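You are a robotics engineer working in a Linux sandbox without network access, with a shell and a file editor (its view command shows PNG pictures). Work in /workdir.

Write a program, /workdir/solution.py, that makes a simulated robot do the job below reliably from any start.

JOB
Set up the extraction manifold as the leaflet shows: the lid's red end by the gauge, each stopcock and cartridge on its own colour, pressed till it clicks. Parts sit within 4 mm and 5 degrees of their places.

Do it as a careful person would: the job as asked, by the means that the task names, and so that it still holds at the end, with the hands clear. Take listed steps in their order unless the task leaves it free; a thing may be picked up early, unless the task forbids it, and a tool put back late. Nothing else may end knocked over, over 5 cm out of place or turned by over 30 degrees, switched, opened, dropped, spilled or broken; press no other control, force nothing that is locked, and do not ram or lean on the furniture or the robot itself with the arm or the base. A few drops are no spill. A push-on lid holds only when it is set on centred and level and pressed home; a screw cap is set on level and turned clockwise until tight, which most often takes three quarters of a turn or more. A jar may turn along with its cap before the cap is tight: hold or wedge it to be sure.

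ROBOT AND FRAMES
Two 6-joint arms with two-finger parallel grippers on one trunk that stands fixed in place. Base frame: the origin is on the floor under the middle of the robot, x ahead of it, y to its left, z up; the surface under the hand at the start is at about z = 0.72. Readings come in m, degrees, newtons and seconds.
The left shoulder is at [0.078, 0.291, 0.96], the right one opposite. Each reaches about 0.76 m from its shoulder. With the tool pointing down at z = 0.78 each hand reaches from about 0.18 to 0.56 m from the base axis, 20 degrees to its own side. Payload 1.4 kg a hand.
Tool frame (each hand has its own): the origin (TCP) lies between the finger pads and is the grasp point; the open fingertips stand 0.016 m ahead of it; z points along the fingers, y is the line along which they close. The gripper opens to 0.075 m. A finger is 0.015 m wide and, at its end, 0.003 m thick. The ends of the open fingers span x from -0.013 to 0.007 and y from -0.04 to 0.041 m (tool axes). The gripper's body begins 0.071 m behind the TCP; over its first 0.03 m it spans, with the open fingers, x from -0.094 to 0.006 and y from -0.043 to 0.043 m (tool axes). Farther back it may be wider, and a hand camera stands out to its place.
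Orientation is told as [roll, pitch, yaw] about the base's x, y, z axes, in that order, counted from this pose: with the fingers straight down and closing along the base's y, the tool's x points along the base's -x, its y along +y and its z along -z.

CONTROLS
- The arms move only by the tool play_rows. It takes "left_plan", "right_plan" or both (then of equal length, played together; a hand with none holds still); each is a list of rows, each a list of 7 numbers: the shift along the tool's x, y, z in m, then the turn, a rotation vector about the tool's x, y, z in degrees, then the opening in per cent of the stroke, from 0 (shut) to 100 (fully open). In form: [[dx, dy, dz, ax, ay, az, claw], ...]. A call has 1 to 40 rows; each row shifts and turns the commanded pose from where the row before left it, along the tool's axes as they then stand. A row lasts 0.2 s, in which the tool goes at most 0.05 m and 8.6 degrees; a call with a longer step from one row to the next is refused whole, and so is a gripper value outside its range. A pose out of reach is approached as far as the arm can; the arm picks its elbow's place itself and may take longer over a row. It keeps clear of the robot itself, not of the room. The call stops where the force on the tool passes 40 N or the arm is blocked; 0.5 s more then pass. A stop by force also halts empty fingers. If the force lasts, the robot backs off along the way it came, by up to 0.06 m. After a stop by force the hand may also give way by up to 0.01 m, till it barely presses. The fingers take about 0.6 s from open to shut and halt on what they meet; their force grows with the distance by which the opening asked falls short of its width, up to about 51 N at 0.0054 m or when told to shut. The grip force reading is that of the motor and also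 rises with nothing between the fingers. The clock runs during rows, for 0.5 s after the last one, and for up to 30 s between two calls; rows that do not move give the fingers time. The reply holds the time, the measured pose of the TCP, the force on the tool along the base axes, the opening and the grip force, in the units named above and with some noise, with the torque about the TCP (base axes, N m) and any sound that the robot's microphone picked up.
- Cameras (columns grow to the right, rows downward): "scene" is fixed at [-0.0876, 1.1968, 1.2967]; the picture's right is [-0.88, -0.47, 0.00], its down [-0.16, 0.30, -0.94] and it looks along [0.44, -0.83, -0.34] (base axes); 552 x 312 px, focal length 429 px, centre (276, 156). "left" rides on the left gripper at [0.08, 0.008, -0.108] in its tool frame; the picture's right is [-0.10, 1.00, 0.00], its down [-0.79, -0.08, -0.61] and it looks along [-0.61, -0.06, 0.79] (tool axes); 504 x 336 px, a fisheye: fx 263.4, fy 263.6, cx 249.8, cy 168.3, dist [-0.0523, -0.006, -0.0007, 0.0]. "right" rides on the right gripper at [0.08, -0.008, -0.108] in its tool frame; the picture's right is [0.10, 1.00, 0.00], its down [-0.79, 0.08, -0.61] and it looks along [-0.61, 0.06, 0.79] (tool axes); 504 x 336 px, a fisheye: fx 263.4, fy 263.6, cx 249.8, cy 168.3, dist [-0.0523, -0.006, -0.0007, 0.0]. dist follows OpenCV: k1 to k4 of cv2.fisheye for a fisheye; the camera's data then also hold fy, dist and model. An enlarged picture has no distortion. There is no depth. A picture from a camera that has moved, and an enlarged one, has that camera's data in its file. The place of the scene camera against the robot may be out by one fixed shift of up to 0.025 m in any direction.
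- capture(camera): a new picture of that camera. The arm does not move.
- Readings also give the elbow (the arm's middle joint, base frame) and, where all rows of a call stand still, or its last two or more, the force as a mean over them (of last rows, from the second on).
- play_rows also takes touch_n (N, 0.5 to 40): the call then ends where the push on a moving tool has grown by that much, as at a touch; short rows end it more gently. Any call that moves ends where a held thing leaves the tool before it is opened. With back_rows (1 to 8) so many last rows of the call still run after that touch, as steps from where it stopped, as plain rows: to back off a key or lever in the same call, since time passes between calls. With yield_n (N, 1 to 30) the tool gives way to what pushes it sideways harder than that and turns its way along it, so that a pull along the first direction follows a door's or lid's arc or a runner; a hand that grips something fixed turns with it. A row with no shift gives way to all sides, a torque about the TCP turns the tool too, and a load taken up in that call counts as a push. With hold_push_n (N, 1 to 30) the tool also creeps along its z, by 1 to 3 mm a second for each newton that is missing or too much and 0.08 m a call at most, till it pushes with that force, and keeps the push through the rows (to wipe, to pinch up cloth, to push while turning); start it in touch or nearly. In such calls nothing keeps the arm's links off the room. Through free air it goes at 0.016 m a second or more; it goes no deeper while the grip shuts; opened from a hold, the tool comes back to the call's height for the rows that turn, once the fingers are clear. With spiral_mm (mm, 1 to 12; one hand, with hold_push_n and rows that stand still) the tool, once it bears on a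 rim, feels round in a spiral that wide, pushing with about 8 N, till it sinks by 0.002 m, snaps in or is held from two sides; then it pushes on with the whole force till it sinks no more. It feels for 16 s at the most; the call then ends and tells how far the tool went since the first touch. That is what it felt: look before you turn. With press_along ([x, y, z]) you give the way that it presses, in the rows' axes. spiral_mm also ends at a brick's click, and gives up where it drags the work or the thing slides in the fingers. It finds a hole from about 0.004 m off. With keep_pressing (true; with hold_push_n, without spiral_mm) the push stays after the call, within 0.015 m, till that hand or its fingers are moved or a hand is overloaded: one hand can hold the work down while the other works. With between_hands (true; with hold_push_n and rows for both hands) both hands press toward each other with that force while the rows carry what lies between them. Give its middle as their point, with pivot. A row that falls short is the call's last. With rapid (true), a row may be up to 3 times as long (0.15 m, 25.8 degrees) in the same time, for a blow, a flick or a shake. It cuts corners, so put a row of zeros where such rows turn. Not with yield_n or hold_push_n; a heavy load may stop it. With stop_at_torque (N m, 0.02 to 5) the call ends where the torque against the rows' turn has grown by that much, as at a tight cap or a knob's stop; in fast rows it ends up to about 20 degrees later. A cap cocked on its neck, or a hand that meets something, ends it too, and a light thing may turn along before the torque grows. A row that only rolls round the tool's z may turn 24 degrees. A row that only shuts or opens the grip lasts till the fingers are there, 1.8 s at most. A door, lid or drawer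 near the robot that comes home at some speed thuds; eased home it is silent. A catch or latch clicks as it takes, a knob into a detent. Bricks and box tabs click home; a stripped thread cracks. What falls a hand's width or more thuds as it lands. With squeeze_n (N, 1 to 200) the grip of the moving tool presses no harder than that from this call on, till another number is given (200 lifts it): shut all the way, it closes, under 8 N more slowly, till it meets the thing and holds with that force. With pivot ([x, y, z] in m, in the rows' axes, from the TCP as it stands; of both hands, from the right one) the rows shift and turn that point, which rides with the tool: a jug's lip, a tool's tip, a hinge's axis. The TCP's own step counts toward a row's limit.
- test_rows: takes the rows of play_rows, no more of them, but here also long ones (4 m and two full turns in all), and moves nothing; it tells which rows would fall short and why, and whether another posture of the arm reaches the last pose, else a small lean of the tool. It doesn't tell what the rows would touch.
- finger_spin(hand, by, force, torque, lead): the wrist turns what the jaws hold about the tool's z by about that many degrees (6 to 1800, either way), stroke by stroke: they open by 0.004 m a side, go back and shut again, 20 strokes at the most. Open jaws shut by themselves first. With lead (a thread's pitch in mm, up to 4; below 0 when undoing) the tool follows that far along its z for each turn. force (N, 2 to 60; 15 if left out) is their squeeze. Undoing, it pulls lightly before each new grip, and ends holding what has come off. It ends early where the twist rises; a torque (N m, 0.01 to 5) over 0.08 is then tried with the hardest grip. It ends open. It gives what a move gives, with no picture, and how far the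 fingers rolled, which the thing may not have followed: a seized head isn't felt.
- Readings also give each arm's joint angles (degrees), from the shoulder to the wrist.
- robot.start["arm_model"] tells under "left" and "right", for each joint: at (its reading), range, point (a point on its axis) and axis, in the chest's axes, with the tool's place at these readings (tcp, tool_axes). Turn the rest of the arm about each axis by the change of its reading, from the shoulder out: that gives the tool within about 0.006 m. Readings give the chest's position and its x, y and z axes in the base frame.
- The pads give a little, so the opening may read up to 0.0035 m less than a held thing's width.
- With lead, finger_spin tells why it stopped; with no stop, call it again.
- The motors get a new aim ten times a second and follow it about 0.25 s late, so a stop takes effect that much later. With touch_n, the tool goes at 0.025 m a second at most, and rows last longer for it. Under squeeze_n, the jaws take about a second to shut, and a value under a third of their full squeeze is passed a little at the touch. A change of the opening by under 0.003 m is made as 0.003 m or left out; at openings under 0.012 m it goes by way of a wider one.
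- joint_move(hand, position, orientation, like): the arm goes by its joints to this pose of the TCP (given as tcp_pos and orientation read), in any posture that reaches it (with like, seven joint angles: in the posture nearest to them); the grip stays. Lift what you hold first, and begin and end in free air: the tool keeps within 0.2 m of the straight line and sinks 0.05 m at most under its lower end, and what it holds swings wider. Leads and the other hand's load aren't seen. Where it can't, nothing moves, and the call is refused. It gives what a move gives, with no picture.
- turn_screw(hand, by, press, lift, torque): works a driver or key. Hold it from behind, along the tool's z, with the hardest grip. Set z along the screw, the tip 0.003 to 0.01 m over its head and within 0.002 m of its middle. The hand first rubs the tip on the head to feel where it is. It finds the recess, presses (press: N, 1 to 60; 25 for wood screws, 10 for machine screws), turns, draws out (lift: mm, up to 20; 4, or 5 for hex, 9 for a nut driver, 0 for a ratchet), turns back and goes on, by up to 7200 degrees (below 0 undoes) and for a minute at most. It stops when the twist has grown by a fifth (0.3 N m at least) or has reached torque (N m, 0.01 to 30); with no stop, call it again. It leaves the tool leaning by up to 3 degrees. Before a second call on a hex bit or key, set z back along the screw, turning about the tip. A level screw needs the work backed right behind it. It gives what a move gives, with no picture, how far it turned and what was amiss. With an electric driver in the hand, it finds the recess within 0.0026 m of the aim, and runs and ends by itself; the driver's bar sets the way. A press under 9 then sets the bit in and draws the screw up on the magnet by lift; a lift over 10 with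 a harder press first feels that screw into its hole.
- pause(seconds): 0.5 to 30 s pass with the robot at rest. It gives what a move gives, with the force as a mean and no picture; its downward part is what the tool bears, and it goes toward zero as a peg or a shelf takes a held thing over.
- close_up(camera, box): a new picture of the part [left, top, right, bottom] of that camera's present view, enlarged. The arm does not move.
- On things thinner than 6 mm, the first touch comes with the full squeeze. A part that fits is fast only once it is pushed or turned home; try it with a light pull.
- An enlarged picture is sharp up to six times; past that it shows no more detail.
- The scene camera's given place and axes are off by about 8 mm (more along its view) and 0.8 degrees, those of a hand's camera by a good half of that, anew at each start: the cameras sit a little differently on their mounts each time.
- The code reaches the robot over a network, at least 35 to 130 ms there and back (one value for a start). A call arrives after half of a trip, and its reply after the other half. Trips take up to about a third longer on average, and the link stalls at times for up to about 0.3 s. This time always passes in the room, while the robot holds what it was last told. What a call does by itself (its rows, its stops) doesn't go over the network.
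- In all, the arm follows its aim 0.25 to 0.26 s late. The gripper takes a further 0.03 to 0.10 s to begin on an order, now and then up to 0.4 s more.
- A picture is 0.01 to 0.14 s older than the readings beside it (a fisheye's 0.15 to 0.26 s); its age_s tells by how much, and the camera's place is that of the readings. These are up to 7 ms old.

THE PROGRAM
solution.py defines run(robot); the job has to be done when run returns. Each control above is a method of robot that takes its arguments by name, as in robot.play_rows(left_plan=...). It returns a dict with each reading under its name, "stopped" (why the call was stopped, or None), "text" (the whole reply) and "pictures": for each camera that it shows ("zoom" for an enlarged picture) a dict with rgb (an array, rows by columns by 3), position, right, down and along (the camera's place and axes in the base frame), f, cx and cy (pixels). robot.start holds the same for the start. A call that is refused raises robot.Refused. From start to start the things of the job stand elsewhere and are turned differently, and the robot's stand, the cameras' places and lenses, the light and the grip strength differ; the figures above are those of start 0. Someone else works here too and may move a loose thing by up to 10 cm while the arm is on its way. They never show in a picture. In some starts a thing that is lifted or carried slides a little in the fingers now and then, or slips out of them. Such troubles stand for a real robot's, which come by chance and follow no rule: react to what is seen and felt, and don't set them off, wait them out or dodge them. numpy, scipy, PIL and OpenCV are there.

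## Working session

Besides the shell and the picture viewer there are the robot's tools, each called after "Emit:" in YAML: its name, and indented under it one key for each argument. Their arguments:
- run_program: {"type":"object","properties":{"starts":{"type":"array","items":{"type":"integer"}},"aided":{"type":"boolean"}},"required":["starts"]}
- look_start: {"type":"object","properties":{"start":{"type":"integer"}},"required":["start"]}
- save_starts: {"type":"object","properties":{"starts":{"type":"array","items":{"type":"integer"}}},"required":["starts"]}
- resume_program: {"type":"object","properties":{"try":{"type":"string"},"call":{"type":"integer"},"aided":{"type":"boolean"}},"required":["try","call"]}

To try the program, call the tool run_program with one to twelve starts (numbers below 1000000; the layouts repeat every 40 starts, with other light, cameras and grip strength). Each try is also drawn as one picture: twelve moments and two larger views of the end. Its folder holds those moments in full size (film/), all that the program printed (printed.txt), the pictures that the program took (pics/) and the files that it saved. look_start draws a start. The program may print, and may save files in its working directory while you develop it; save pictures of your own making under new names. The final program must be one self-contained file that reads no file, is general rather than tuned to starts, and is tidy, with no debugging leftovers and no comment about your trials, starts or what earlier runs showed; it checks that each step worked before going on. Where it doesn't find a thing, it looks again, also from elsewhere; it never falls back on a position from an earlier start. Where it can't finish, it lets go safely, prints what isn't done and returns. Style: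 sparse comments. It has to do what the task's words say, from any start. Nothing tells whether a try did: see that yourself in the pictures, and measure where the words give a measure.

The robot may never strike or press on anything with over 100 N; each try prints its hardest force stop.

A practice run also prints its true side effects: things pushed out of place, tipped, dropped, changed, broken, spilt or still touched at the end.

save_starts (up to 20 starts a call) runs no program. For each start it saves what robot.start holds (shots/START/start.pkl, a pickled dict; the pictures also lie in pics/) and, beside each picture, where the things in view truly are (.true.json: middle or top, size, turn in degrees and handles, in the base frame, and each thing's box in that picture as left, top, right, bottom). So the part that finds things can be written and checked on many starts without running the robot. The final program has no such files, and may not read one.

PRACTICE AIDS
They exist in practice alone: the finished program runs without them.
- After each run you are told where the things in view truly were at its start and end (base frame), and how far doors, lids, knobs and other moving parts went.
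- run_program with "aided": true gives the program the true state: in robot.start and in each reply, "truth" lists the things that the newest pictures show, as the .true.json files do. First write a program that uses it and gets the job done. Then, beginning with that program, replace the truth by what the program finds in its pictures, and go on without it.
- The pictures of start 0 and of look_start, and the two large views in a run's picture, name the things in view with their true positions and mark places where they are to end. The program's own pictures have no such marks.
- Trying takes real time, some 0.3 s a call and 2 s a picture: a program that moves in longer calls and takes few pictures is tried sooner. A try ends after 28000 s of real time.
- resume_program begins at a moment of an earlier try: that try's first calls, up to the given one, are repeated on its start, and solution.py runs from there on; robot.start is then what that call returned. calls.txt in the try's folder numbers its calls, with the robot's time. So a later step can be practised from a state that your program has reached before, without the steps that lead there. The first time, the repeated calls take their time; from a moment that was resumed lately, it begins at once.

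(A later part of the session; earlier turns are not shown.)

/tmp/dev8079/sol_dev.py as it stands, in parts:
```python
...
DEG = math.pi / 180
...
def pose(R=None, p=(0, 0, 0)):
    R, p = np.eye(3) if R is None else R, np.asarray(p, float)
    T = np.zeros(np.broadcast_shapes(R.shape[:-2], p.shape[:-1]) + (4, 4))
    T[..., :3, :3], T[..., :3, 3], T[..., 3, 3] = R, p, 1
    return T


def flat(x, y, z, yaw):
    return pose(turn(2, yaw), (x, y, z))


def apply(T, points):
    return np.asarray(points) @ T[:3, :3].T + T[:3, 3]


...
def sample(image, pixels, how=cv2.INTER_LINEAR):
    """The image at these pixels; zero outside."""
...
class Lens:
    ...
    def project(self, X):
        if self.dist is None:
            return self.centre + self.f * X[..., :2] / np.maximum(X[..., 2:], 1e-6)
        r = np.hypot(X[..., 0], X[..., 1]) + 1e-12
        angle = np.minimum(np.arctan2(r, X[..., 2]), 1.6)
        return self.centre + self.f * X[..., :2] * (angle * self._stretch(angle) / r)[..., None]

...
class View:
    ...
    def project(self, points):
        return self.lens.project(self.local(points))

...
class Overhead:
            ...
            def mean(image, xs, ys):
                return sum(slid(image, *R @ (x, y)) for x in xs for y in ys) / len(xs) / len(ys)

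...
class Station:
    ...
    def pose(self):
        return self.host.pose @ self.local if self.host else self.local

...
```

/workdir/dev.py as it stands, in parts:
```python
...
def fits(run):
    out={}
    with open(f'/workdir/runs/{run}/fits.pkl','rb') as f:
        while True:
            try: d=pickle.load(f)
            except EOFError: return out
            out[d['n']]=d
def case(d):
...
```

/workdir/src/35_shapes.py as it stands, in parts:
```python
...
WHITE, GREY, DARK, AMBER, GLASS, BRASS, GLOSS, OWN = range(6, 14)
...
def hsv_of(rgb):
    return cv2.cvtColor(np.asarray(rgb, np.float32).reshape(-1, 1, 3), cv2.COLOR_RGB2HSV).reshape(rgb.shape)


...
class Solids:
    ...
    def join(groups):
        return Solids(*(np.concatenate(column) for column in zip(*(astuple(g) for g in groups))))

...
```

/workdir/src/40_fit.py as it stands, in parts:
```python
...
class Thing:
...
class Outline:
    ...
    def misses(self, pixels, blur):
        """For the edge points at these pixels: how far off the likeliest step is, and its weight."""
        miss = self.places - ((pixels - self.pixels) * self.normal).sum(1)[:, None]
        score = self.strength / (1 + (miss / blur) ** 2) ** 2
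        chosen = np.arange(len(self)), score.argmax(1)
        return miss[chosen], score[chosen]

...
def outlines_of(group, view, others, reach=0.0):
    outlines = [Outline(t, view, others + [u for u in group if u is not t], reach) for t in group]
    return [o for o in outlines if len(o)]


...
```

```bash
cd /workdir; cat src/75_hands.py src/80_job.py
```

```text
# ---------------------------------------------------------------- picking and putting

WEIGHT = {"carrier": 2.8, "lid": 4.2}
HOVER = 0.014
# How far off a thing's lower end may be and still go in.
PLAY = {"carrier": 0.003, "vial": 0.0014, "stopcock": 0.001, "cartridge": 0.002}
PECKS = [np.zeros(3)] * 2 + [radius * heading(angle * DEG) for radius, angles in ((1.3, (0, 180, 60, 240, 120, 300)), (2.5, (30, 210, 90, 270)))
                             for angle in angles]


def overtop(thing, tool):
    """How far the thing stands above the fingertips."""
    return max(thing.corners[:, 2].max() - apply(tool, TIP_CORNERS)[:, 2].min(), 0)


def hover_over(arm, thing, tool):
    above, slack = reachable(arm, shifted(tool, (overtop(thing, tool) + np.array([[0.035], [0.025], [0.015], [0.005]])) * EZ))
    return above[np.argmax(slack > -2 * DEG)]


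class Hands(Eyes):
    def best_gap(self, arm, thing, tool, width):
        """The opening that leaves the fingers most room on both their sides."""
        gaps = opening(thing.kind, width, thing.upright) + np.arange(0, 0.013, 0.002)
        room = self.space(thing).clearance(*arm_spheres(arm, np.tile(arm.ik(tool)[0], (len(gaps), 1)), gaps))
        return gaps[np.minimum(room, (gaps - gaps[0]) / 2 + 0.001).argmax()]

    # -- picking

    def look_at(self, arm, thing, leg, earlier=()):
        """Spots the thing; a round one that turns out to be rolled is still taken from the same side."""
        before, view = thing.pose, self.spot(arm, thing, earlier)
        spin = spin_between(before, thing.pose) if thing.kind in LYING else 0
        leg.grasp, leg.hold = flat(0, 0, 0, -spin) @ [leg.grasp, leg.hold]
        return view, abs(spin)

    def approach(self, thing, plan):
        """Brings a hand over the thing for the grip that plan() gives, and has it look from there."""
        view = None
        for count in range(4):
            leg, spin = plan(), 0
            arm, goal = leg.arm, thing.pose @ leg.grasp
            note_leg(leg)
            hover = hover_over(arm, thing, goal)
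            fresh = view and view.arm is arm and span(arm.q, hover) < 0.08
            if not fresh:
                self.forget_corrections()
            self.travel(arm, hover, self.best_gap(arm, thing, goal, leg.width))
            if not fresh:
                view, spin = self.look_at(arm, thing, leg)
            change = twist_of(thing.pose @ leg.grasp @ inv(goal), goal[:3, 3])
            if norm(change[:3]) < 0.005 and norm(change[3:]) < 8 * DEG and (count or spin < 15 * DEG):
                return leg, view
        raise Failed(f"the {thing} keeps moving")

    def pick(self, thing, plan):
        leg, view = self.approach(thing, plan)
        arm, goal = leg.arm, thing.pose @ leg.grasp
        arm.glide(shifted(goal, (overtop(thing, goal) + 0.005) * EZ))
        self.look_at(arm, thing, leg, [view])
        goal = thing.pose @ leg.grasp
        height = apply(goal, PADS)[2]
        arm.take_aim(shifted(goal, (apply(arm.tool, PADS)[2] - height) * EZ), PADS, 0.0012, 2 * DEG, 3)
        arm.rise(height + 0.003 - apply(arm.tool, PADS)[2], 0.006)
        arm.take_aim(goal, PADS, 0.0015, 2.5 * DEG, 2)
        if thing.upright:
            arm.dip(PADS, height)
            arm.settle(PADS, height)
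        else:
            arm.dip(PADS, height - apply(goal, TIP_CORNERS)[:, 2].min() + thing.corners[:, 2].min() - 0.0025)
        # The pads square the thing up, but leave it as it lay along them.
        miss = twist_of(inv(arm.tool) @ goal, PADS) * (1, 0, 1, 0, 1, 0)
        arm.width, arm.clicked = leg.width, False
        arm.grip(0, 6)
        note("shut", arm.gap, 1000 * miss[:3], miss[4] / DEG)
        if arm.emptied or arm.gap > leg.width + 0.003:
            raise Failed(f"the fingers did not close on the {thing}")
        lift, thing.host, thing.depth, thing.fast = thing.depth + 0.02, None, 0.0, False
        arm.hold(thing, arm.tool @ motion(miss, PADS) @ inv(leg.hold))
        arm.weight = WEIGHT.get(thing.kind, 0.0)
        arm.rise(lift + 0.003 * arm.weight)
        self.check_hold(arm)
        return leg

    # -- putting

    def best_seat(self, arm, stations):
        """The station, turned if it may be, that suits the grip best."""
        thing, space, least, chosen = arm.held, self.space(arm.held), np.inf, None
        for station in sorted(stations, key=lambda s: np.min(s.cost)):
            if np.min(station.cost) < least:
                spins = SPINS if thing.kind in LYING and station.free_turn else SPINS[:1]
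                grips = Grips(arm.grasp[None], np.array([arm.width]), 0, 0, spins)
                costs = station.cost + visit_costs(arm, thing.kind, grips, station, space, 0.3, 1)[0]
                if costs.min() < least:
                    least, chosen = costs.min(), replace(station, local=station.local @ spins[costs.argmin()])
        if not chosen:
            raise Failed(f"the {thing} can't be set down with this grip")
        note("seat", least, chosen.host, yaw_of(chosen.local) / DEG, chosen.drop)
        return chosen

    def post_helper(self, arm, station):
        """The other hand looks at the opening from the side."""
        aside = unit(arm.tool[:3, 1] * (1, 1, 0))
        return self.watch([arm.other], station.mouth + 0.004 * EZ,
                          lambda way: abs(unit(way * (1, 1, 0)) @ aside) - 1.5 * norm(way) - 1.5 * abs(unit(way)[:, 2] - 0.55))

    def put(self, arm, stations):
        thing, helper = arm.held, None
        self.forget_corrections()

        def hover():
            return arm.above(arm.tool_for(station, station.depth), arm.tip, HOVER + 0.002 * arm.weight)

        for _ in range(3):
            station = self.best_seat(arm, stations)
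            self.travel(arm, hover())
            if station.depth:
                helper = self.post_helper(arm, station)
                self.sight(arm, helper, thing, station)
            if span(arm.q, hover()) < 0.025:
                break
        if station.depth:
            (self.tilt_in if thing.kind == "lid" else self.enter)(arm, helper, station)
        self.lower(arm, station)
        if station.clicks and not arm.clicked:
            self.click(arm, station)
        self.release(arm, station)
        if station.depth and not thing.fast:
            self.check_seat(arm, helper, thing, station)

    def enter(self, arm, helper, station):
        """Dips the held thing's end into its opening; where it lands on the rim, looks and aims anew."""
        thing, play = arm.held, PLAY[arm.held.kind]
        for count, peck in enumerate(PECKS):
            if count:
                for height in 0.01, 0.014:
                    if (thing.at() - station.mouth)[2] < 0.005:
                        arm.dip(arm.tip, station.mouth[2] + height)
                self.sight(arm, helper, thing, station)
            goal = shifted(arm.tool_for(station, station.depth), play * peck)
            if arm.take_aim(goal, arm.tip, 0.4 * play, 0.7 * DEG if arm.weight else 1.3 * DEG) > 2.5 * play:
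                self.sight(arm, helper, thing, station)
                arm.take_aim(shifted(arm.tool_for(station, station.depth), play * peck), arm.tip, 0.4 * play, 1.3 * DEG)
            arm.dip(arm.tip, station.mouth[2] - 0.0045)
            note("dipped", 1000 * (thing.at() - station.mouth))
            deeper = shifted(arm.tool, max(station.mouth[2] - 0.011 - thing.at()[2], -0.008) * EZ)
            arm.press(deeper, -(5 if thing.kind in PARTS else 0.5) * EZ, arm.tip)
            miss = thing.at() - station.mouth
            note("PECK", thing.kind, station.host.kind, count, 1000 * miss)
            if arm.clicked or miss[2] < -0.004 and norm(miss[:2]) < 0.006:
                return
        raise Failed(f"the {thing} did not go in")

    def tilt_in(self, arm, helper, station):
        """Feels for the tank's rim, sets one corner of the lid in, slides it against the walls there and levels it."""
        lid, frame = arm.held, station.pose[:3, :3]
        askew = max((turned(arm.tool_for(station, station.depth), yaw * DEG * EZ, station.mouth) for yaw in (-9, 9)),
                    key=lambda T: arm.ik(T)[1])
        arm.glide(shifted(askew, 0.008 * EZ), 0.005)
        arm.press(askew, -7 * EZ, arm.tip, 5)
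        note("rim", 1000 * (lid.at() - station.mouth))
        arm.correct(np.clip((station.mouth - lid.at())[2], -0.006, 0.006) * EZ)
        arm.rise(0.01, 0.005)
        for count, (x, y) in enumerate(CHANCE.permutation(list(product((1, -1), repeat=2)))):
            def tool(height, offset, tilt):
                place = turned(arm.tool_for(station, station.depth), tilt * frame @ (-5 * y, 2 * x, 0) * DEG, station.mouth)
                return shifted(place, frame @ (-x * offset, -y * offset, height))

            if count:
                arm.glide(tool(0.02, 0, 0), 0.005, False)
            arm.glide(tool(0.015, 0.004, 1), 0.005)
            arm.take_aim(tool(0, 0.004, 1), arm.tip, 0.0012, 0.6 * DEG, 3)
            arm.dip(arm.tip, station.mouth[2])
            for height, offset, tilt, push in ((0, 0.003, 1, (0, 4 * y, -2)), (0, 0, 1, (4 * x, 3 * y, -2)),
                                               (-0.009, 0, 0, (2 * x, 2 * y, -4)), (-0.009, 0, 0, (0, 0, -7))):
                arm.press(tool(height, offset, tilt), frame @ push, arm.tip, 4)
                miss = twist_of(inv(station.pose) @ lid.pose, np.zeros(3))
                note("tilting", x, y, 1000 * miss[:3], miss[3:] / DEG)
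            if miss[2] < 0.0028 and norm(miss[:2]) < 0.012:
                return
        raise Failed("the lid did not go in")

    def lower(self, arm, station):
        """Lowers the held thing till it rests."""
        thing = arm.held
        for peck in PECKS[1:8]:
            lean = cross(peck, EZ) * 1.7 * DEG
            goal = turned(arm.tool_for(station, 0), lean, station.pose[:3, 3] + 0.05 * EZ)
            if thing.at()[2] - station.pose[2, 3] > 0.004:
                arm.glide(goal, 0.007, False)
            if station.drop or station.clicks:
                return
            arm.press(goal, -(3 + arm.weight) * EZ, arm.tip, 2)
            note("lowered", 1000 * (thing.at() - station.pose[:3, 3]))
            if thing.at()[2] - station.pose[2, 3] < 0.005 or not station.depth:
                return
            arm.rise(0.009)
        raise Failed(f"the {thing} did not go right down")

    def click(self, arm, station):
        """Presses ever harder till the thing clicks."""
        with suppress(Failed):
            for force in 8, 14, 18, 23, 28:
                stopped = arm.press(arm.tool_for(station, 0), -force * EZ, arm.tip)
                miss = arm.held.at() - station.pose[:3, 3]
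                note("press", force, hardest_push(arm, arm.q), 1000 * miss, stopped)
                if arm.clicked or "force" in (stopped or "") or norm(miss[:2]) > 0.008 or miss[2] < -0.012:
                    break
        if not arm.clicked:
            raise Failed(f"the {arm.held} did not click")

    def release(self, arm, station):
        thing, arm.held, arm.weight = arm.held, None, 0.0
        slip = (thing.kind in SIGNS) * (thing.at() - station.seat[:3, 3]) * (1, 1, 0)
        thing.pose, thing.fast = shifted(station.seat, slip), arm.clicked
        thing.host, thing.depth = station.host, station.depth + station.drop
        if not station.drop:
            arm.press(shifted(arm.tool_for(station, 0), slip), np.zeros(3), arm.tip, 2)
        arm.grip(self.best_gap(arm, thing, arm.tool, arm.width), 4)
        arm.rise(overtop(thing, arm.tool) + 0.012)

    def check_seat(self, arm, helper, thing, station):
        place = self.sight(arm, helper, thing, station)
        if place is None:
            thing.host = None
            raise Missing(thing)
        miss = twist_of(inv(thing.pose) @ place, np.zeros(3))
        note("SEATED", thing, 1000 * miss[:3], miss[3:] / DEG)
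        if thing.kind in LYING and station.holds(replace(thing, pose=place)):
            place = thing.pose @ flat(0, 0, 0, spin_between(thing.pose, place))
        thing.pose = place

    def shove(self, thing):
        """Pushes or pulls a thing that can't be gripped to a better place, with the shut fingertips."""
        arm, start, way, length = plan_shove(thing, self.arms, self.space(thing))
        self.forget_corrections()
        self.travel(arm, hover_over(arm, thing, start))
        before, weight = thing.centre, WEIGHT.get(thing.kind, 0)
        self.spot(arm, thing)
        if norm(thing.centre - before) < 0.008:
            start = shifted(start, thing.centre - before)
            arm.grip(0, 4)
            arm.glide(shifted(start, (overtop(thing, start) + 0.005) * EZ))
            arm.glide(start, 0.005, False)
            arm.press(start, -weight * EZ, PADS)
            arm.press(shifted(start, length * way), weight * (0.7 * way - EZ), PADS, 12)
            note("shoved", way, length, 1000 * (arm.tool - start)[:3, 3])
            self.relocate(thing, shifted(thing.pose, (arm.tool - start)[:3, 3] * (1, 1, 0)))
            arm.rise(overtop(thing, arm.tool) + 0.02)
            thing.lost = True

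    def recover(self):
        """After a mishap, empty hands open and all hands back away."""
        for arm in self.arms:
            if arm.held and arm.emptied:
                arm.held.lost, arm.held, arm.weight = True, None, 0.0
            if not arm.held and not arm.claw:
                arm.grip(max(arm.gap, arm.width) + 0.008, 4)
            self.withdraw(arm)
# ---------------------------------------------------------------- the job

STEPS = ("carrier", "vial", "lid", "stopcock", "cartridge")
FLOOR = 0.009


class Job(Hands):
    def need(self, kind, colour=UNKNOWN):
        """The thing as it is known; one that hasn't been seen yet counts as lost."""
        if not self.the(kind, colour):
            self.things.append(Thing(kind, flat(0.45, 0, TABLE, 0), colour, lost=True))
        return self.the(kind, colour)

    def found(self, kind):
        if self.need(kind).lost:
            self.search(self.the(kind))
        return self.the(kind)

    def vacant(self, stations, thing):
        return [s for s in stations if all(norm(t.at() - s.pose[:3, 3]) > 0.012 for t in self.others(thing) if t.kind in LYING)]

    def port(self, colour):
        return Station(self.the("lid"), flat(row(0.035)[colour], 0, 0.023, 0), 0.009, 1)

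    def stops(self, thing):
        """Handy places to set the thing down for a new grip: its rack's holes, its port, or across the tank's rim."""
        rack = self.the(thing.kind + " rack")
        if thing.kind == "lid":
            return [Station(self.the("tank"), flat(x, 0, 0.118, yaw * DEG), 0, 0.5)
                    for x in (-0.05, 0, 0.05) for yaw in range(0, 360, 15) if 25 < yaw % 180 < 155]
        holes = [Station(rack, flat(x, 0, SEAT[thing.kind], 0), SUNK[thing.kind], 1) for x in row(0.04) if rack and not rack.lost]
        return self.vacant(holes, thing) + ([self.port(thing.colour)] if thing.kind == "stopcock" else [])

    def spots(self, thing):
        return self.stops(thing) + free_spots(thing, self.space(thing), 36)

    def refuges(self, thing, cost=0.0):
        """Where to leave a thing that can't go to its goal; at worst on its end, to fall over."""
        spots = [replace(s, cost=s.cost + cost) for s in self.spots(thing)]
        return spots + [Station(None, pose(None, s.pose[:3, 3]), 0, cost + 30) for s in spots if not s.upright]

    def plan(self, thing, goals, whim, limit):
        legs = []
        for relays in self.stops, self.spots:
            if not legs or legs[0].cost > 10 + whim:
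                legs += filter(None, [route(thing, goals, lambda: relays(thing), self.arms, self.space(thing), whim, limit)])
        if not legs:
            raise Stuck(f"the {thing} can't be reached")
        return legs[-1]

    def holder(self, thing):
        return next((arm for arm in self.arms if arm.held is thing), None)

    def carry(self, thing, goals, mishaps, limit):
        """One leg of the thing's way. After a mishap with the thing in hand, it is tried again or set down in turn."""
        aims, cost = goals if mishaps % 2 else [], 10
        if not self.holder(thing):
            leg = self.pick(thing, lambda: self.plan(thing, goals, 0.6 * mishaps, limit))
            aims, cost = goals if leg.station in goals else [leg.station], leg.cost + 6
        self.put(self.holder(thing), aims + self.refuges(thing, cost))

    def catch_up(self, thing, goals):
        """Finds the thing again, and whatever else has to be known to move it."""
        for host in [t for t in self.things if t.lost and t.kind in SIGNS and t is not thing]:
            with suppress(Stuck):
                self.search(host)
            for t in self.stack(host):
                t.lost = False
        if thing.lost:
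            self.search(thing, goals + self.stops(thing))

    def move(self, thing, shoves, limit):
        """Takes the thing to its place, in as many legs as it takes; tells whether it got there.

        Where all its grips cost more than the limit it is shoved first, so many times at most."""
        note("==", thing, shoves, limit)
        goals, mishaps, troubled, stuck = self.goals(thing), 0, False, False
        for _ in range(10 + 2 * shoves):
            try:
                if troubled:
                    self.recover()
                troubled = False
                self.catch_up(thing, goals)
                if any(goal.holds(thing) for goal in goals):
                    note_checkpoint(self, thing)
                    return True
                if stuck:
                    self.shove(thing)
                    shoves, stuck = shoves - 1, False
                else:
                    self.carry(thing, goals, mishaps, limit)
            except Stuck as trouble:
                note("STUCK", trouble)
                if stuck or not shoves or thing.lost:
                    break
                stuck = True
            except (Failed, self.robot.Refused) as trouble:
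                note("TROUBLE", trouble, thing.centre)
                mishaps, troubled, stuck = mishaps + 1, True, False
        self.let_go()
        return any(goal.holds(thing) for goal in goals)

    def let_go(self):
        """Sets down whatever is still held; at worst right where it is."""
        for last in False, False, True:
            with suppress(Failed, self.robot.Refused):
                self.recover()
                for arm in self.arms:
                    if arm.held and last:
                        thing, arm.held = arm.held, None
                        arm.rise(TABLE + 0.002 - thing.corners[:, 2].min())
                        thing.lost, arm.weight = True, 0.0
                        self.recover()
                    elif arm.held:
                        self.put(arm, self.refuges(arm.held))

    # -- the leaflet's steps

    def goals(self, thing):
        if thing.kind == "carrier":
            return [Station(self.found("tank"), flat(0, 0, FLOOR + drop, yaw), 0.118 - FLOOR - drop, 100 * drop, drop=drop)
                    for drop in (0, 0.01, 0.02, 0.03) for yaw in (0, math.pi)]
        if thing.kind == "vial":
            return self.vacant([Station(self.the("carrier"), flat(x, 0, 0.004, 0), 0.063) for x in row(0.035)], thing)[:2]
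        if thing.kind == "lid":
            return [Station(self.the("tank"), flat(0, 0, 0.109, 0), 0.009)]
        if thing.kind == "stopcock":
            port = replace(self.port(thing.colour), cost=0, clicks=True)
            return [replace(port, free_turn=False), replace(port, cost=12)]
        return [Station(self.the("stopcock", thing.colour), flat(0, 0, 0.032, 0), 0.009, clicks=True)]

    def members(self, kind):
        if kind == "vial":
            self.found("vial rack")
            return [t for t in self.things if t.kind == "vial"]
        return [self.need(kind, colour) for colour in (range(6) if kind in PARTS else [UNKNOWN])]

    def place(self, things):
        """Brings all these things to their places, the easy ones first."""
        for shoves, daring in (0, 1), (0, 1), (4, 1.3), (3, 99):
            things = [t for t in things if not self.move(t, shoves, daring * (6 if t.kind in LYING else 2.6))]
        if things:
            raise Failed("not in place: " + ", ".join(map(str, things)))

    def park(self):
        self.let_go()
        for arm in self.arms:
            with suppress(Failed, self.robot.Refused):
                self.travel(arm, RETREATS[1], STROKE)


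def run(robot):
    job, steps = Job(robot), list(STEPS)
    try:
        job.survey()
        while steps:
            job.place(job.members(steps[0]))
            steps.pop(0)
        print("The manifold is set up.")
    except (Failed, robot.Refused) as trouble:
        print(f"Stopped ({trouble}). Steps not done: {', '.join(steps)}.")
    job.park()
```

```bash
cd /workdir; cat src/90_dev.py exp/w.py exp/e.py build.py ed.py; cat dev.py | head -80; cat t51.py
```

```text
import pickle, time, traceback, glob, sys
np.set_printoptions(precision=2, suppress=True, linewidth=200)
DEV = dict(n=0, t=0.0, keys=None, calls=0, aims=None, log=None, last=[], t0=time.time())


def note(*a):
    line = " ".join([f"[{DEV['t']:.0f}]"] + [f"{x:.4g}" if isinstance(x, (float, np.floating)) else str(x) for x in a])
    DEV['last'] = DEV['last'][-1:] + [line]
    print(line, file=DEV['log'] or sys.stdout, flush=True)


def note_aims(arm, aims):
    DEV['aims'] = dict(aim0=arm.aim, motor0=arm.motor, aims=np.array(aims), who=sys._getframe(2).f_code.co_name)


def note_nudge(arm, miss, change):
    note("  nudge", 1000 * miss[:2], miss[3:] / DEG, "by", change / DEG)


def note_leg(leg):
    note("leg", leg.arm.side, leg.cost, "tilt", tilt_of(leg.grasp) / DEG, 1000 * leg.grasp[:3, 3], f"w{leg.width} to", leg.station.host, leg.station.pose[:3, 3])


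def note_reply(r, plans):
    DEV['t'] = r['time_s']
    if DEV['t'] > DEV.get('limit', 1e9):
        raise TimeoutError('limit')
    if DEV['keys'] is None:
        DEV['keys'] = {l.split(':')[0] for l in r['text'].splitlines()} | {s + '_mean force' for s in SIDES} | {'stops so far'}
    for l in r['text'].splitlines():
        if l.split(':')[0] not in DEV['keys'] and 'joints allow' not in l:
            note("SAYS", l)
    with open("moves.pkl", "ab") as f:
        for arm in plans:
            pickle.dump(dict(DEV['aims'] or {}, t=DEV['t'], side=arm.side, aim=arm.aim, motor=arm.motor, way=arm.way, weight=arm.weight, force=r[arm.side + '_ft_force'],
                             lead=arm.lead(arm.motor, arm.way), held=arm.held and arm.held.kind, stopped=r['stopped'], gap=arm.gap), f)
    DEV['aims'] = None


def overlay(view, things, others):
    im = view.rgb.copy()
    for o in outlines_of(things, view, others, 0.002):
        for p, s in zip(o.pixels, o.scores()):
            cv2.circle(im, np.round(p * 8).astype(int), 7, (0, 255, 255) if s > 0.3 else (255, 0, 255), -1, cv2.LINE_AA, 3)
    return im


def plain(t):
    return dict(vars(t), host=None)


def note_fit(label, things, fits, others, extra=(), views=None):
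    DEV['n'] += 1
    n, views = DEV['n'], views or fits[0].views
    for thing, found in zip(things, fits):
        new = found.thing
        note(f"fit{n}", label, thing, f"q{found.quality:.2f}", *[f"{s.mean():.2f}/{len(s)}" for s in found.scores if len(s) and len(views) > 1], 1000 * (new.centre - thing.centre),
             rotvec(new.pose[:3, :3] @ thing.pose[:3, :3].T) / DEG)
    data, shown = [], [f.thing for f in fits] + [t.moved(fits[-1].change) for t in extra]
    for i, v in enumerate(views):
        cv2.imwrite(f"f{n:03d}_{label}{i}.jpg", overlay(v, shown, others)[..., ::-1], [1, 85])
        data.append(dict(png=cv2.imencode(".png", v.rgb, [16, 1])[1], lens=vars(v.lens).copy(), side=v.arm.side, motor=v.motor, way=v.way, gap=v.gap, other_arm=v.other_arm,
                         q=v.q, pose=v.pose, mount=v.arm.mount, cast=v.arm.cast, base=v.arm.base, offset=v.arm.offset))
    with open("fits.pkl", "ab") as f:
        pickle.dump(dict(n=n, t=DEV['t'], label=label, thing=[plain(t) for t in things], found=[plain(t) for t in shown], q=[f.quality for f in fits],
                         views=data, others=[plain(t) for t in others]), f)


def note_search(thing, found, views, others):
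    note_fit("search", [thing], [found] if found else [], others, (), views) if views else note("no views")


class Counted:
    def __init__(self, robot):
        self.robot, self.start, self.Refused = robot, robot.start, robot.Refused

    def __getattr__(self, name):
        def call(**k):
            DEV['calls'] += 1
            r = getattr(self.robot, name)(**k)
            DEV['stamp'] = r.get('time_s', DEV.get('stamp'))
            return r
        return call


def note_checkpoint(job, label):
    r = job.robot.pause(seconds=0.5)
    for a in job.arms:
        a.read(r)
    ref = lambda t: t and job.things.index(t)
    state = dict(things=[dict(vars(t), host=ref(t.host)) for t in job.things], posts=[astuple(p) for p in job.posts], marks=job.marks, time=r['time_s'], calls=DEV['calls'],
                 arms=[{k: vars(v) if k == 'lens' else ref(v) if k == 'held' else v for k, v in vars(a).items() if k not in ('robot', 'reply', 'other')} for a in job.arms])
    pickle.dump(state, open(f"cp_{r['time_s']:.1f}.pkl", "wb"))
    note("CHECKPOINT", label, "call", DEV['calls'], f"cpu {time.process_time():.0f} wall {time.time() - DEV['t0']:.0f}")


def restore(robot, path=None):
    state = pickle.load(open(path or sorted(glob.glob(f"/workdir/runs/*_start{start_number()}*/cp_{robot.start['time_s']:.1f}.pkl"))[-1], "rb"))
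    job = Job.__new__(Job)
    job.robot, job.things, job.posts, job.arms = robot, [Thing(**t) for t in state['things']], [Solids(*p) for p in state['posts']], []
    job.marks = state.get('marks', np.array([p.pose[0, :3, 3] + (p.size[0, 2] - 0.01) * EZ for p in job.posts]))
    for t in job.things:
        t.host = None if t.host is None else job.things[t.host]
    for d in state['arms']:
        a = Arm.__new__(Arm)
        a.__dict__.update(d, robot=robot, lens=Lens.__new__(Lens), held=None if d['held'] is None else job.things[d['held']])
        a.lens.__dict__.update(d['lens'])
        if robot:
            a.read(robot.start)
            a.anchor()
        job.arms.append(a)
    job.arms[0].other, job.arms[1].other = job.arms[::-1]
    DEV['calls'] = state['calls']
    return job


def start_number():
    import re
    return int(re.search(r"start(\d+)", os.getcwd()).group(1))


def dev_run(robot, steps):
    DEV['log'] = open("log.txt", "w")
    robot = Counted(robot)
    try:
        if robot.start['time_s'] > 1:
            job = restore(robot)
        else:
            job = Job(robot)
            job.survey()
            note("things", len(job.things))
            note_checkpoint(job, "survey")
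        steps(job)
    except Exception as e:
        traceback.print_exc(file=DEV['log'])
        print("EXC", repr(e), "after", DEV['last'][-1][:100])
    note("cpu", time.process_time())
whole_run = run
plain_move = Job.move


def capped_move(job, thing, shoves, limit):
    DEV['limit'] = min(DEV['t'] + (420 if thing.kind in SIGNS else 300), 2000)
    try:
        return plain_move(job, thing, shoves, limit)
    except TimeoutError:
        print("CAP", thing, round(DEV['t']))
        note("CAP", thing)
        if DEV['t'] > 2000 or thing.kind in SIGNS:
            raise
        DEV['limit'] = DEV['t'] + 100
        job.let_go()
        return True
    finally:
        DEV['limit'] = 2100


Job.move = capped_move


def run(robot):
    def steps(job):
        for kind in STEPS:
            try:
                job.place([t for t in job.members(kind) if not t.fast and (kind != "cartridge" or job.the("stopcock", t.colour).fast)])
            except Failed as e:
                print("FAILED", e)
                if kind in SIGNS:
                    break
        job.park()
        print("DONE", round(DEV['t']))
    dev_run(robot, steps)
def run(robot):
    DEV['limit'] = 1000
    def steps(job):
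        for kind, c in (("cartridge", 2), ("cartridge", 3), ("stopcock", 1), ("cartridge", 1), ("stopcock", 0)):
            job.move(job.the(kind, c), 2, 7)
    dev_run(robot, steps)
import sys,glob,re
files=sorted(glob.glob('/workdir/src/[0-8]*.py'))
src='\n\n'.join(open(f).read().rstrip('\n')+'\n' for f in files)
if sys.argv[1]=='final':
    src=re.sub(r'(?m)^\s*note(_\w+)?\(.*\)\n','',src)
else:
    src+='\n\n'+open('/workdir/src/90_dev.py').read()+'\n\n'+open(f'/workdir/exp/{sys.argv[1]}.py').read()
compile(src,'solution.py','exec'); open('/workdir/solution.py','w').write(src); print(len(src.splitlines()),'lines')
def sub(f,a,b,n=1):
    f='/workdir/src/'+f if not f.startswith('/') else f
    import glob; f=glob.glob(f+'*')[0]
    s=open(f).read(); assert a in s,(f,a); open(f,'w').write(s.replace(a,b) if n==0 else s.replace(a,b,n))
def between(f,a,b,new):
    import glob; f=glob.glob(('/workdir/src/'+f if not f.startswith('/') else f)+'*')[0]
    s=open(f).read(); i=s.index(a); j=s.index(b,i+len(a)) if b else len(s); open(f,'w').write(s[:i]+new+s[j:])
import sys,glob,pickle,types,time,json
import numpy as np
np.set_printoptions(precision=3,suppress=True,linewidth=200)
def load(files=None):
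    src=''.join(open(f).read()+'\n\n' for f in files or sorted(glob.glob('/workdir/src/[0-9]*.py')))
    import os; d=f'/tmp/dev{os.getpid()}'; os.makedirs(d,exist_ok=True); open(d+'/sol_dev.py','w').write(src)
    sys.path.insert(0,d); import sol_dev; return sol_dev
S=load(); globals().update({k:v for k,v in vars(S).items() if not k.startswith('__')})
from mont import mont
def survey(s,run='009'):
    log,start=pickle.load(open(f'/workdir/runs/{run}_start{s}/survey.pkl','rb'))
    robot=types.SimpleNamespace(start=start)
    A={sd:Arm(robot,sd) for sd in SIDES}
    V=[View(start['pictures'][sd],A[sd]) for sd in SIDES]
    for l in log:
        a=A[l['side']]; a.motor,a.way,a.gap=l['motor'],l['way'],l['gap']; V.append(View(l['pic'],a))
    return A,V
def show(ims,name,cols=2,scale=1.0): mont([np.ascontiguousarray(i[...,::-1]) if i.ndim==3 else cv2.cvtColor(i,cv2.COLOR_GRAY2BGR) for i in ims],f'/workdir/v/{name}.png',cols,scale)
def calibrated(s,run='009',extra=None):
    A,V=survey(s,run)
    Z=[]
    if extra:
        for l in pickle.load(open(f'/workdir/runs/{extra}_start{s}/log.pkl','rb')):
            a=A[l['side']]; a.read(l['r']); a.way=np.sign(l['qc']-a.motor)*0.7
            Z+=[View(z,a) for z in l['zooms']]; 
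            V.append(View(l['pic'],a)); V[-1].zooms=Z[len(Z)-len(l['zooms']):]
    pts=calibrate(list(A.values()),V)
    for v in V:
        for z in getattr(v,'zooms',[]): z.place(v.q-v.motor-v.arm.wind(v.motor,v.way))
    for a in A.values(): a.cast=bench_cast([v for v in V if v.arm is a])
    return (A,V,pts,Z) if extra else (A,V,pts)
def draw(view,things,others=(),scale=1,crop=None,reach=.002):
    im=cv2.resize(view.rgb,None,fx=scale,fy=scale,interpolation=cv2.INTER_CUBIC); allp=[]
    m=cv2.resize(view.mask,None,fx=scale,fy=scale,interpolation=cv2.INTER_NEAREST); cv2.drawContours(im,cv2.findContours(m,1,1)[0],-1,(0,120,255),1)
    for o in outlines_of(list(things),view,list(others),reach):
        allp.append(o.pixels)
        for p,s in zip(o.pixels,o.scores()):
            cv2.circle(im,np.round(((p+.5)*scale-.5)*8).astype(int),6,(0,255,255) if s>.3 else (255,0,255),-1,cv2.LINE_AA,3)
    if crop:
        if not allp: return None
        p=np.concatenate(allp)*scale; c=(p.min(0)+p.max(0))/2
        im=cv2.getRectSubPix(im,(crop,crop),tuple(np.round(c)))
    return im
def ortho(v,T,w,h,res):
    X,Y=np.meshgrid(np.arange(-w,w,res),np.arange(h,-h,-res)); return sample(v.rgb,v.project(apply(T,np.stack([X,Y,0*X],-1))))
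def bench(s,fresh=False):
    import os
    f=f'/workdir/cache/bench{s}.pkl'; os.makedirs('/workdir/cache',exist_ok=True)
    A,V=survey(s); B=Bench.__new__(Bench); B.robot=None; B.arms=list(A.values()); B.things=[]; B.posts=[]; B.arms[0].other,B.arms[1].other=B.arms[::-1]
    if fresh or not os.path.exists(f):
        B.interpret(V); pickle.dump((B.things,B.posts,[(a.offset,a.mount,a.base,a.cast) for a in B.arms]),open(f,'wb'))
    B.things,B.posts,ar=pickle.load(open(f,'rb'))
    B.marks=np.array([p.pose[0,:3,3]+(p.size[0,2]-.01)*EZ for p in B.posts]).reshape(-1,3)
    for a,x in zip(B.arms,ar): a.offset,a.mount,a.base,a.cast=x
    for v in V: v.place()
    B.views=V
    return B
def fits(run):
    out={}
    with open(f'/workdir/runs/{run}/fits.pkl','rb') as f:
        while True:
            try: d=pickle.load(f)
            except EOFError: return out
            out[d['n']]=d
def case(d):
    V=[]
    for w in d['views']:
        v=View.__new__(View); v.rgb=cv2.imdecode(w['png'],1); v.lens=Lens.__new__(Lens); v.lens.__dict__.update(w['lens'])
        a=v.arm=Arm.__new__(Arm); a.__dict__.update({k:w[k] for k in('side','mount','cast','base','offset')})
        v.__dict__.update({k:w[k] for k in('motor','way','gap','q','pose')}); v.other_arm=w.get('other_arm',(np.zeros((0,3)),np.zeros(0))); V.append(v)
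    mk=lambda t:Thing(**{k:x for k,x in t.items() if k in Thing.__dataclass_fields__})
    th=d['thing']
    return ([mk(t) for t in th] if isinstance(th,list) else mk(th)),V,[mk(t) for t in d['others']]
from mock import *
for s in map(int,sys.argv[1:]):
    J=job_for(s); out=[]; t0=time.process_time()
    def nt(*a):
        n=len(out)
        if a[0]=='==': out.append(' |'+''.join(w[0] for w in str(a[1]).split()))
        if a[0]=='leg': out.append(f" {a[1][0]}{a[2]:.0f}t{a[4]:.0f}")
        if a[0]=='seat' and a[1]>5: out.append(f" SEAT{a[1]:.0f}")
        if a[0]=='press' and a[1]==7: out.append(f"P{a[2]:.0f}")
        if a[0]=='shoved': out.append(f" SHOVE{a[2]*1000:.0f}")
        if a[0]=='STUCK': out.append("?")
        if a[0]=='TROUBLE' and out.count(f" [{a[1]}]")<2: out.append(f" [{a[1]}]")
    M.note=nt
    try:
        for k in STEPS: J.place(J.members(k))
        J.park()
    except Failed as e: out.append(f" FAILED {e}")
    print(s,f"t{J.robot.t:.0f} pics{J.robot.pics} cpu{time.process_time()-t0:.0f}",''.join(out)[:900],flush=True)
```

```bash
cd /workdir; for s in 0 1 2 3 4 5 6 7 8 9 10 11; do echo "S$s: $(grep -E 'TROUBLE|STUCK' runs/018_start$s/log.txt | sed -E 's/ \[[^]]*\]$//; s/TROUBLE |the //g' | tr '\n' ';' | cut -c1-420)"; done; cat t76.py | head -30; cat mock.py | head -70
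```

```text
S0: [477] STUCK red stopcock can't be reached;[956] STUCK red stopcock can't be reached;
S1: [338] STUCK lid can't be reached;[338] STUCK lid can't be reached;[338] STUCK lid can't be reached;[769] green stopcock is not where it was;[789] green stopcock is not where it was;
S2: [707] green stopcock is not where it was;[764] green stopcock is not where it was;[815] green stopcock is not where it was;[867] green stopcock is not where it was;
S3: [61] carrier is not where it was;[759] fingers did not close on yellow stopcock;[766] yellow stopcock is not where it was;
S4: [769] fingers did not close on green stopcock;[789] fingers did not close on green stopcock;[794] STUCK green stopcock can't be reached;[831] blue stopcock is not where it was;[975] STUCK green stopcock can't be reached;[975] STUCK green stopcock can't be reached;[1084] green stopcock is not where it was;
S5: [40] STUCK carrier can't be reached;[40] STUCK carrier can't be reached;[147] carrier left fingers;[236] carrier is not where it was;[428] vial did not go right down;[477] carrier is not where it was;[708] carrier is not where it was;[979] vial did not go right down;[1144] vial did not go in;[1397] vial did not go in;[1407] carrier is not where it was;
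S6: [103] carrier left fingers;[1204] red cartridge is not where it was;[1330] STUCK red cartridge is nowhere to be seen;[1771] STUCK red cartridge is nowhere to be seen;[1902] STUCK red cartridge is nowhere to be seen;
S7: [203] carrier did not go in;[659] orange stopcock is not where it was;[675] STUCK orange stopcock can't be reached;[1011] STUCK orange stopcock can't be reached;[1011] STUCK orange stopcock can't be reached;
S8: [38] STUCK carrier can't be reached;[38] STUCK carrier can't be reached;[38] STUCK carrier can't be reached;[82] STUCK carrier can't be reached;[112] STUCK carrier can't be reached;[112] STUCK carrier can't be reached;[112] STUCK carrier can't be reached;[137] STUCK carrier can't be reached;[166] STUCK carrier can't be reached;[190] STUCK carrier can't be reached;
S9: [427] STUCK lid can't be reached;[427] STUCK lid can't be reached;[427] STUCK lid can't be reached;[548] lid did not go in;[1356] fingers did not close on orange cartridge;[1363] orange cartridge is not where it was;[1495] fingers did not close on green cartridge;[1499] green cartridge is not where it was;[1533] fingers did not close on green cartridge;[1551] fingers did not close on green cartridge;[1595] blue cartr
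S10: 
S11: [182] carrier is not where it was;[220] fingers did not close on carrier;[237] fingers did not close on carrier;
from dev import *
import collections, sol_dev as M
K=[2]
def steps(self, span):
        k=K[0] if self.scale>1500 else 2
        span+=k-2
        ticks = np.arange(-span, span + 1.0)
        line = self.pixels[:, None] + ticks[:, None] * self.normal[:, None]
        aside = self.normal[:, None] @ [[0, 1], [-1, 0]]
        rgb = sum(sample(self.view.balanced, line + s * aside) for s in (-1, 0, 1)) / 3
        hsv, seen = hsv_of(rgb), self.view.sees(line)
        if k>2: rgb=rgb[:,k-2:2-k]
        slope = norm(rgb[:, 2:] - rgb[:, :-2])
        before, peak, after = slope[:, :-2], slope[:, 1:-1], slope[:, 2:]
        tops = (peak > before) & (peak >= after) & seen[:, :-2*k] & seen[:, 2*k:]
        self.strength = tops * edge_strength(*self.paint[:, :, None], hsv[:, :-2*k], hsv[:, 2*k:], peak)
        self.places = ticks[k:-k] + np.clip((after - before) / (4 * peak - 2 * (after + before) + 1e-9), -0.5, 0.5)
M.Outline._find_steps=steps
D=collections.defaultdict(list)
for s in (0,1,2,4,7,9):
    for n,d in fits(f'018_start{s}').items():
        if d['label'] in('spot','hold','sight') and n%2==0:
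            th,V,O=case(d); shown=[Thing(**{k:x for k,x in t.items()}) for t in d['found']]
            for t in shown[:2]:
              for v in V:
                r=[]
                for k in 2,3,4:
                    K[0]=k
                    for off in 0,.004:
                        os_=outlines_of([replace(t,pose=shifted(t.pose,off*unit(np.array([1,.7,.3]))))],v,O+[u for u in shown if u is not t],.001)
# kinematic stand-in for the robot: checks logic and planning only
from dev import *
import sol_dev as M
class Robot:
    class Refused(Exception): pass
    def __init__(s,job):
        s.job=job; s.T={a.side:a.aim_pose.copy() for a in job.arms}; s.t=0; s.pics=0; s.calls=0; s.gap={k:.075 for k in SIDES}; s.text=''
        s.q={a.side:a.motor.copy() for a in job.arms}; s.rng=np.random.default_rng(0)
    def reply(s):
        r={'stopped':None,'text':s.text,'time_s':s.t}; s.text=''
        for k,q in s.q.items():
            r[k+'_joint angles']=np.insert(q,2,0)/DEG; r[k+'_tcp_pos']=fk(k,q)[:3,3]; r[k+'_finger_gap']=s.gap[k]; r[k+'_ft_force']=np.zeros(3)
        return r
    def play_rows(s,left_plan=None,right_plan=None,**k):
        for a,p in zip(s.job.arms,(left_plan,right_plan)):
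            if p:
                assert len(p)<=40
                for r in p:
                    assert norm(r[:3])<=.05 and norm(r[3:6])<=8.6
                    s.T[a.side]=s.T[a.side]@pose(rot(np.array(r[3:6])*DEG),r[:3])
                    aim=ik(a.side,s.T[a.side])[0]; q=s.q[a.side]
                    aim=aim-(a.weight*a.jacobian(q,a.tip)[2]/STIFFNESS if a.weight else 0)
                    F=DRAG+DRAG_PER_NM*abs(gravity_torque(a.side,q))
                    s.q[a.side]=np.where(abs(aim-q)>F+.02*DEG,aim-np.sign(aim-q)*(F-s.rng.random(6)*SCATTER[0]),q)
                    q=s.q[a.side]; low=lambda:apply(a.fk(q+a.wind(q,a.way)),TIP_CORNERS)[:,2].min()-TABLE+.0005
                    if low()<0: q[1]-=low()/a.jacobian(q,PADS)[2,1]
                if abs(ik(a.side,s.T[a.side])[0]-a.aim).max()>.01 and len(p)<40: M.note('TROUBLE',f'DESYNC {a.side} {(a.aim/DEG).round()} {(ik(a.side,s.T[a.side])[0]/DEG).round()}')
                s.gap[a.side]=p[-1][6]*.00075 or a.width; n=len(p)
        s.t+=.2*n+.6; s.calls+=1; return s.reply()
def job_for(s,quiet=True):
    B=bench(s); J=Job.__new__(Job); J.__dict__.update(B.__dict__)
    for a,q in zip(J.arms,(SURVEY[-1],SURVEY[0])): a.motor=q.copy(); a.aim=q.copy(); a.aim_pose=fk(a.side,q); a.gap=.075; a.adrift=False
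    R=J.robot=Robot(J)
    for a in J.arms: a.robot=R
    class V:
        def __init__(v,arm): v.arm=arm; v.pose=np.eye(4)
        def moved(v,c): return v
    def zoom(arm,*a): R.pics+=1; return V(arm)
    J.zoom=zoom
    M.fit_all=lambda groups,priors,views,*a,**k: [Fit(replace(g[0]),np.eye(4),[np.ones(100)],views) for g in groups]; M.best_roll=lambda t,*a:t
    M.note_fit=M.note_checkpoint=M.note_nudge=lambda *a:None
    M.note_reply=lambda r,p:M.DEV.update(t=r['time_s'])
    def search(thing,holes=()): thing.lost=False; M.note('SEARCH')
    J.search=search
    def press(arm,goal,push,at,rows=3):
        if push[2]<-13: R.text='snap'
        return PRESS(arm,goal,0*push,at,rows)
    M.Arm.press=press
    if quiet: M.note=lambda *a:None
    return J
PRESS=Arm.press
if __name__=='__main__':
    J=job_for(int(sys.argv[1]),False)
    [J.place(J.members(k)[3:4] or J.members(k)) for k in STEPS]; print(J.robot.pics,J.robot.calls,time.process_time())
```

```bash
cd /workdir; cat > t80.py <<'E'
from dev import *
for s,n in ((10,68),(3,78),(3,76),(6,96),(6,97),(0,60)):
    d=fits(f'018_start{s}')[n]; th,V,O=case(d); t=Thing(**d['found'][0]); 
    out=[]
    for a in range(-180,180,15):
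        p=replace(t,pose=t.pose@flat(0,0,0,a*DEG))
        os_=[o for v in V for o in outlines_of([p],v,O,0.001)]
        m=np.concatenate([o.misses(o.pixels,2+0.0005*o.scale)[1][(o.paint==WHITE).any(0)] for o in os_])
        out.append(f"{a}:{m.mean() if len(m) else 0:.2f}/{len(m)}")
    print(s,n,t,len(V),' '.join(out))
    v=V[-1]
    for a in (-90,-75,-60):
        P=apply(t.pose@flat(0,0,0,a*DEG),[[0,-.0119,.02],[0,-.0119,.024]]); print(hsv_of(sample(v.balanced,v.project(P))).ravel(),end=' ')
    print()
E
python3 t80.py
```

```text
10 68 orange stopcock 2 -180:0.26/229 -165:0.27/223 -150:0.27/218 -135:0.30/216 -120:0.36/176 -105:0.37/174 -90:0.36/173 -75:0.44/148 -60:0.64/97 -45:0.75/84 -30:0.76/82 -15:0.77/80 0:0.59/116 15:0.49/152 30:0.45/172 45:0.41/173 60:0.36/193 75:0.32/210 90:0.32/218 105:0.32/217 120:0.32/231 135:0.34/250 150:0.29/268 165:0.27/248
[5.25 0.33 0.96 2.8  0.8  0.56] [1.43 0.76 0.79 3.3  0.74 0.58] [21.26  0.76  0.82 21.25  0.77  0.81] 
3 78 orange stopcock 2 -180:0.33/268 -165:0.31/242 -150:0.31/231 -135:0.33/221 -120:0.34/218 -105:0.38/192 -90:0.43/174 -75:0.45/175 -60:0.49/166 -45:0.61/132 -30:0.81/99 -15:0.85/92 0:0.85/92 15:0.68/118 30:0.51/155 45:0.46/172 60:0.44/176 75:0.43/170 90:0.39/198 105:0.36/208 120:0.39/215 135:0.41/219 150:0.65/243 165:0.35/283
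[31.95  0.08  1.13 31.09  0.08  1.17] [32.82  0.07  1.12 32.36  0.08  1.19] [30.7   0.08  1.14 29.9   0.08  1.19] 
3 76 orange stopcock 2 -180:0.06/137 -165:0.02/142 -150:0.03/168 -135:0.06/130 -120:0.06/129 -105:0.12/119 -90:0.12/111 -75:0.06/84 -60:0.03/46 -45:0.10/54 -30:0.20/61 -15:0.26/82 0:0.31/68 15:0.07/38 30:0.07/35 45:0.12/42 60:0.25/78 75:0.18/98 90:0.24/111 105:0.19/110 120:0.12/109 135:0.12/140 150:0.08/134 165:0.08/139
[34.77  0.05  1.04 33.93  0.05  1.08] [34.19  0.05  1.05 33.17  0.06  1.08] [32.39  0.06  1.04 31.84  0.06  1.07] 
6 96 yellow stopcock 1 -180:0.58/97 -165:0.61/99 -150:0.69/89 -135:0.74/72 -120:0.89/51 -105:0.93/49 -90:0.93/49 -75:0.86/54 -60:0.66/81 -45:0.62/88 -30:0.62/96 -15:0.70/97 0:0.66/113 15:0.54/111 30:0.45/112 45:0.43/115 60:0.37/125 75:0.34/135 90:0.33/137 105:0.37/127 120:0.39/119 135:0.39/121 150:0.42/119 165:0.48/108
[46.94  0.78  1.04 47.34  0.78  1.04] [47.59  0.78  1.08 47.56  0.78  1.09] [35.06  0.07  1.45 37.01  0.07  1.43] 
6 97 yellow stopcock 2 -180:0.22/268 -165:0.22/260 -150:0.23/236 -135:0.24/222 -120:0.25/219 -105:0.28/204 -90:0.31/196 -75:0.37/178 -60:0.39/174 -45:0.43/166 -30:0.52/133 -15:0.59/101 0:0.63/93 15:0.63/93 30:0.52/120 45:0.51/153 60:0.46/177 75:0.50/177 90:0.48/185 105:0.39/198 120:0.32/211 135:0.30/211 150:0.25/225 165:0.23/246
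[35.78  0.1   1.07 36.38  0.07  1.34] [29.39  0.07  1.16 37.37  0.07  1.36] [37.86  0.07  1.35 34.51  0.07  1.38] 
0 60 orange stopcock 2 -180:0.36/303 -165:0.38/298 -150:0.39/284 -135:0.41/268 -120:0.41/263 -105:0.42/260 -90:0.50/224 -75:0.51/218 -60:0.51/224 -45:0.59/202 -30:0.71/164 -15:0.90/121 0:0.90/123 15:0.90/122 30:0.82/130 45:0.61/185 60:0.53/215 75:0.53/214 90:0.51/219 105:0.44/257 120:0.44/258 135:0.43/257 150:0.41/268 165:0.38/286
[29.38  0.09  1.08 35.81  0.08  1.1 ] [35.27  0.08  1.1  41.87  0.07  1.11] [36.06  0.07  1.09 46.39  0.67  1.06] 
```

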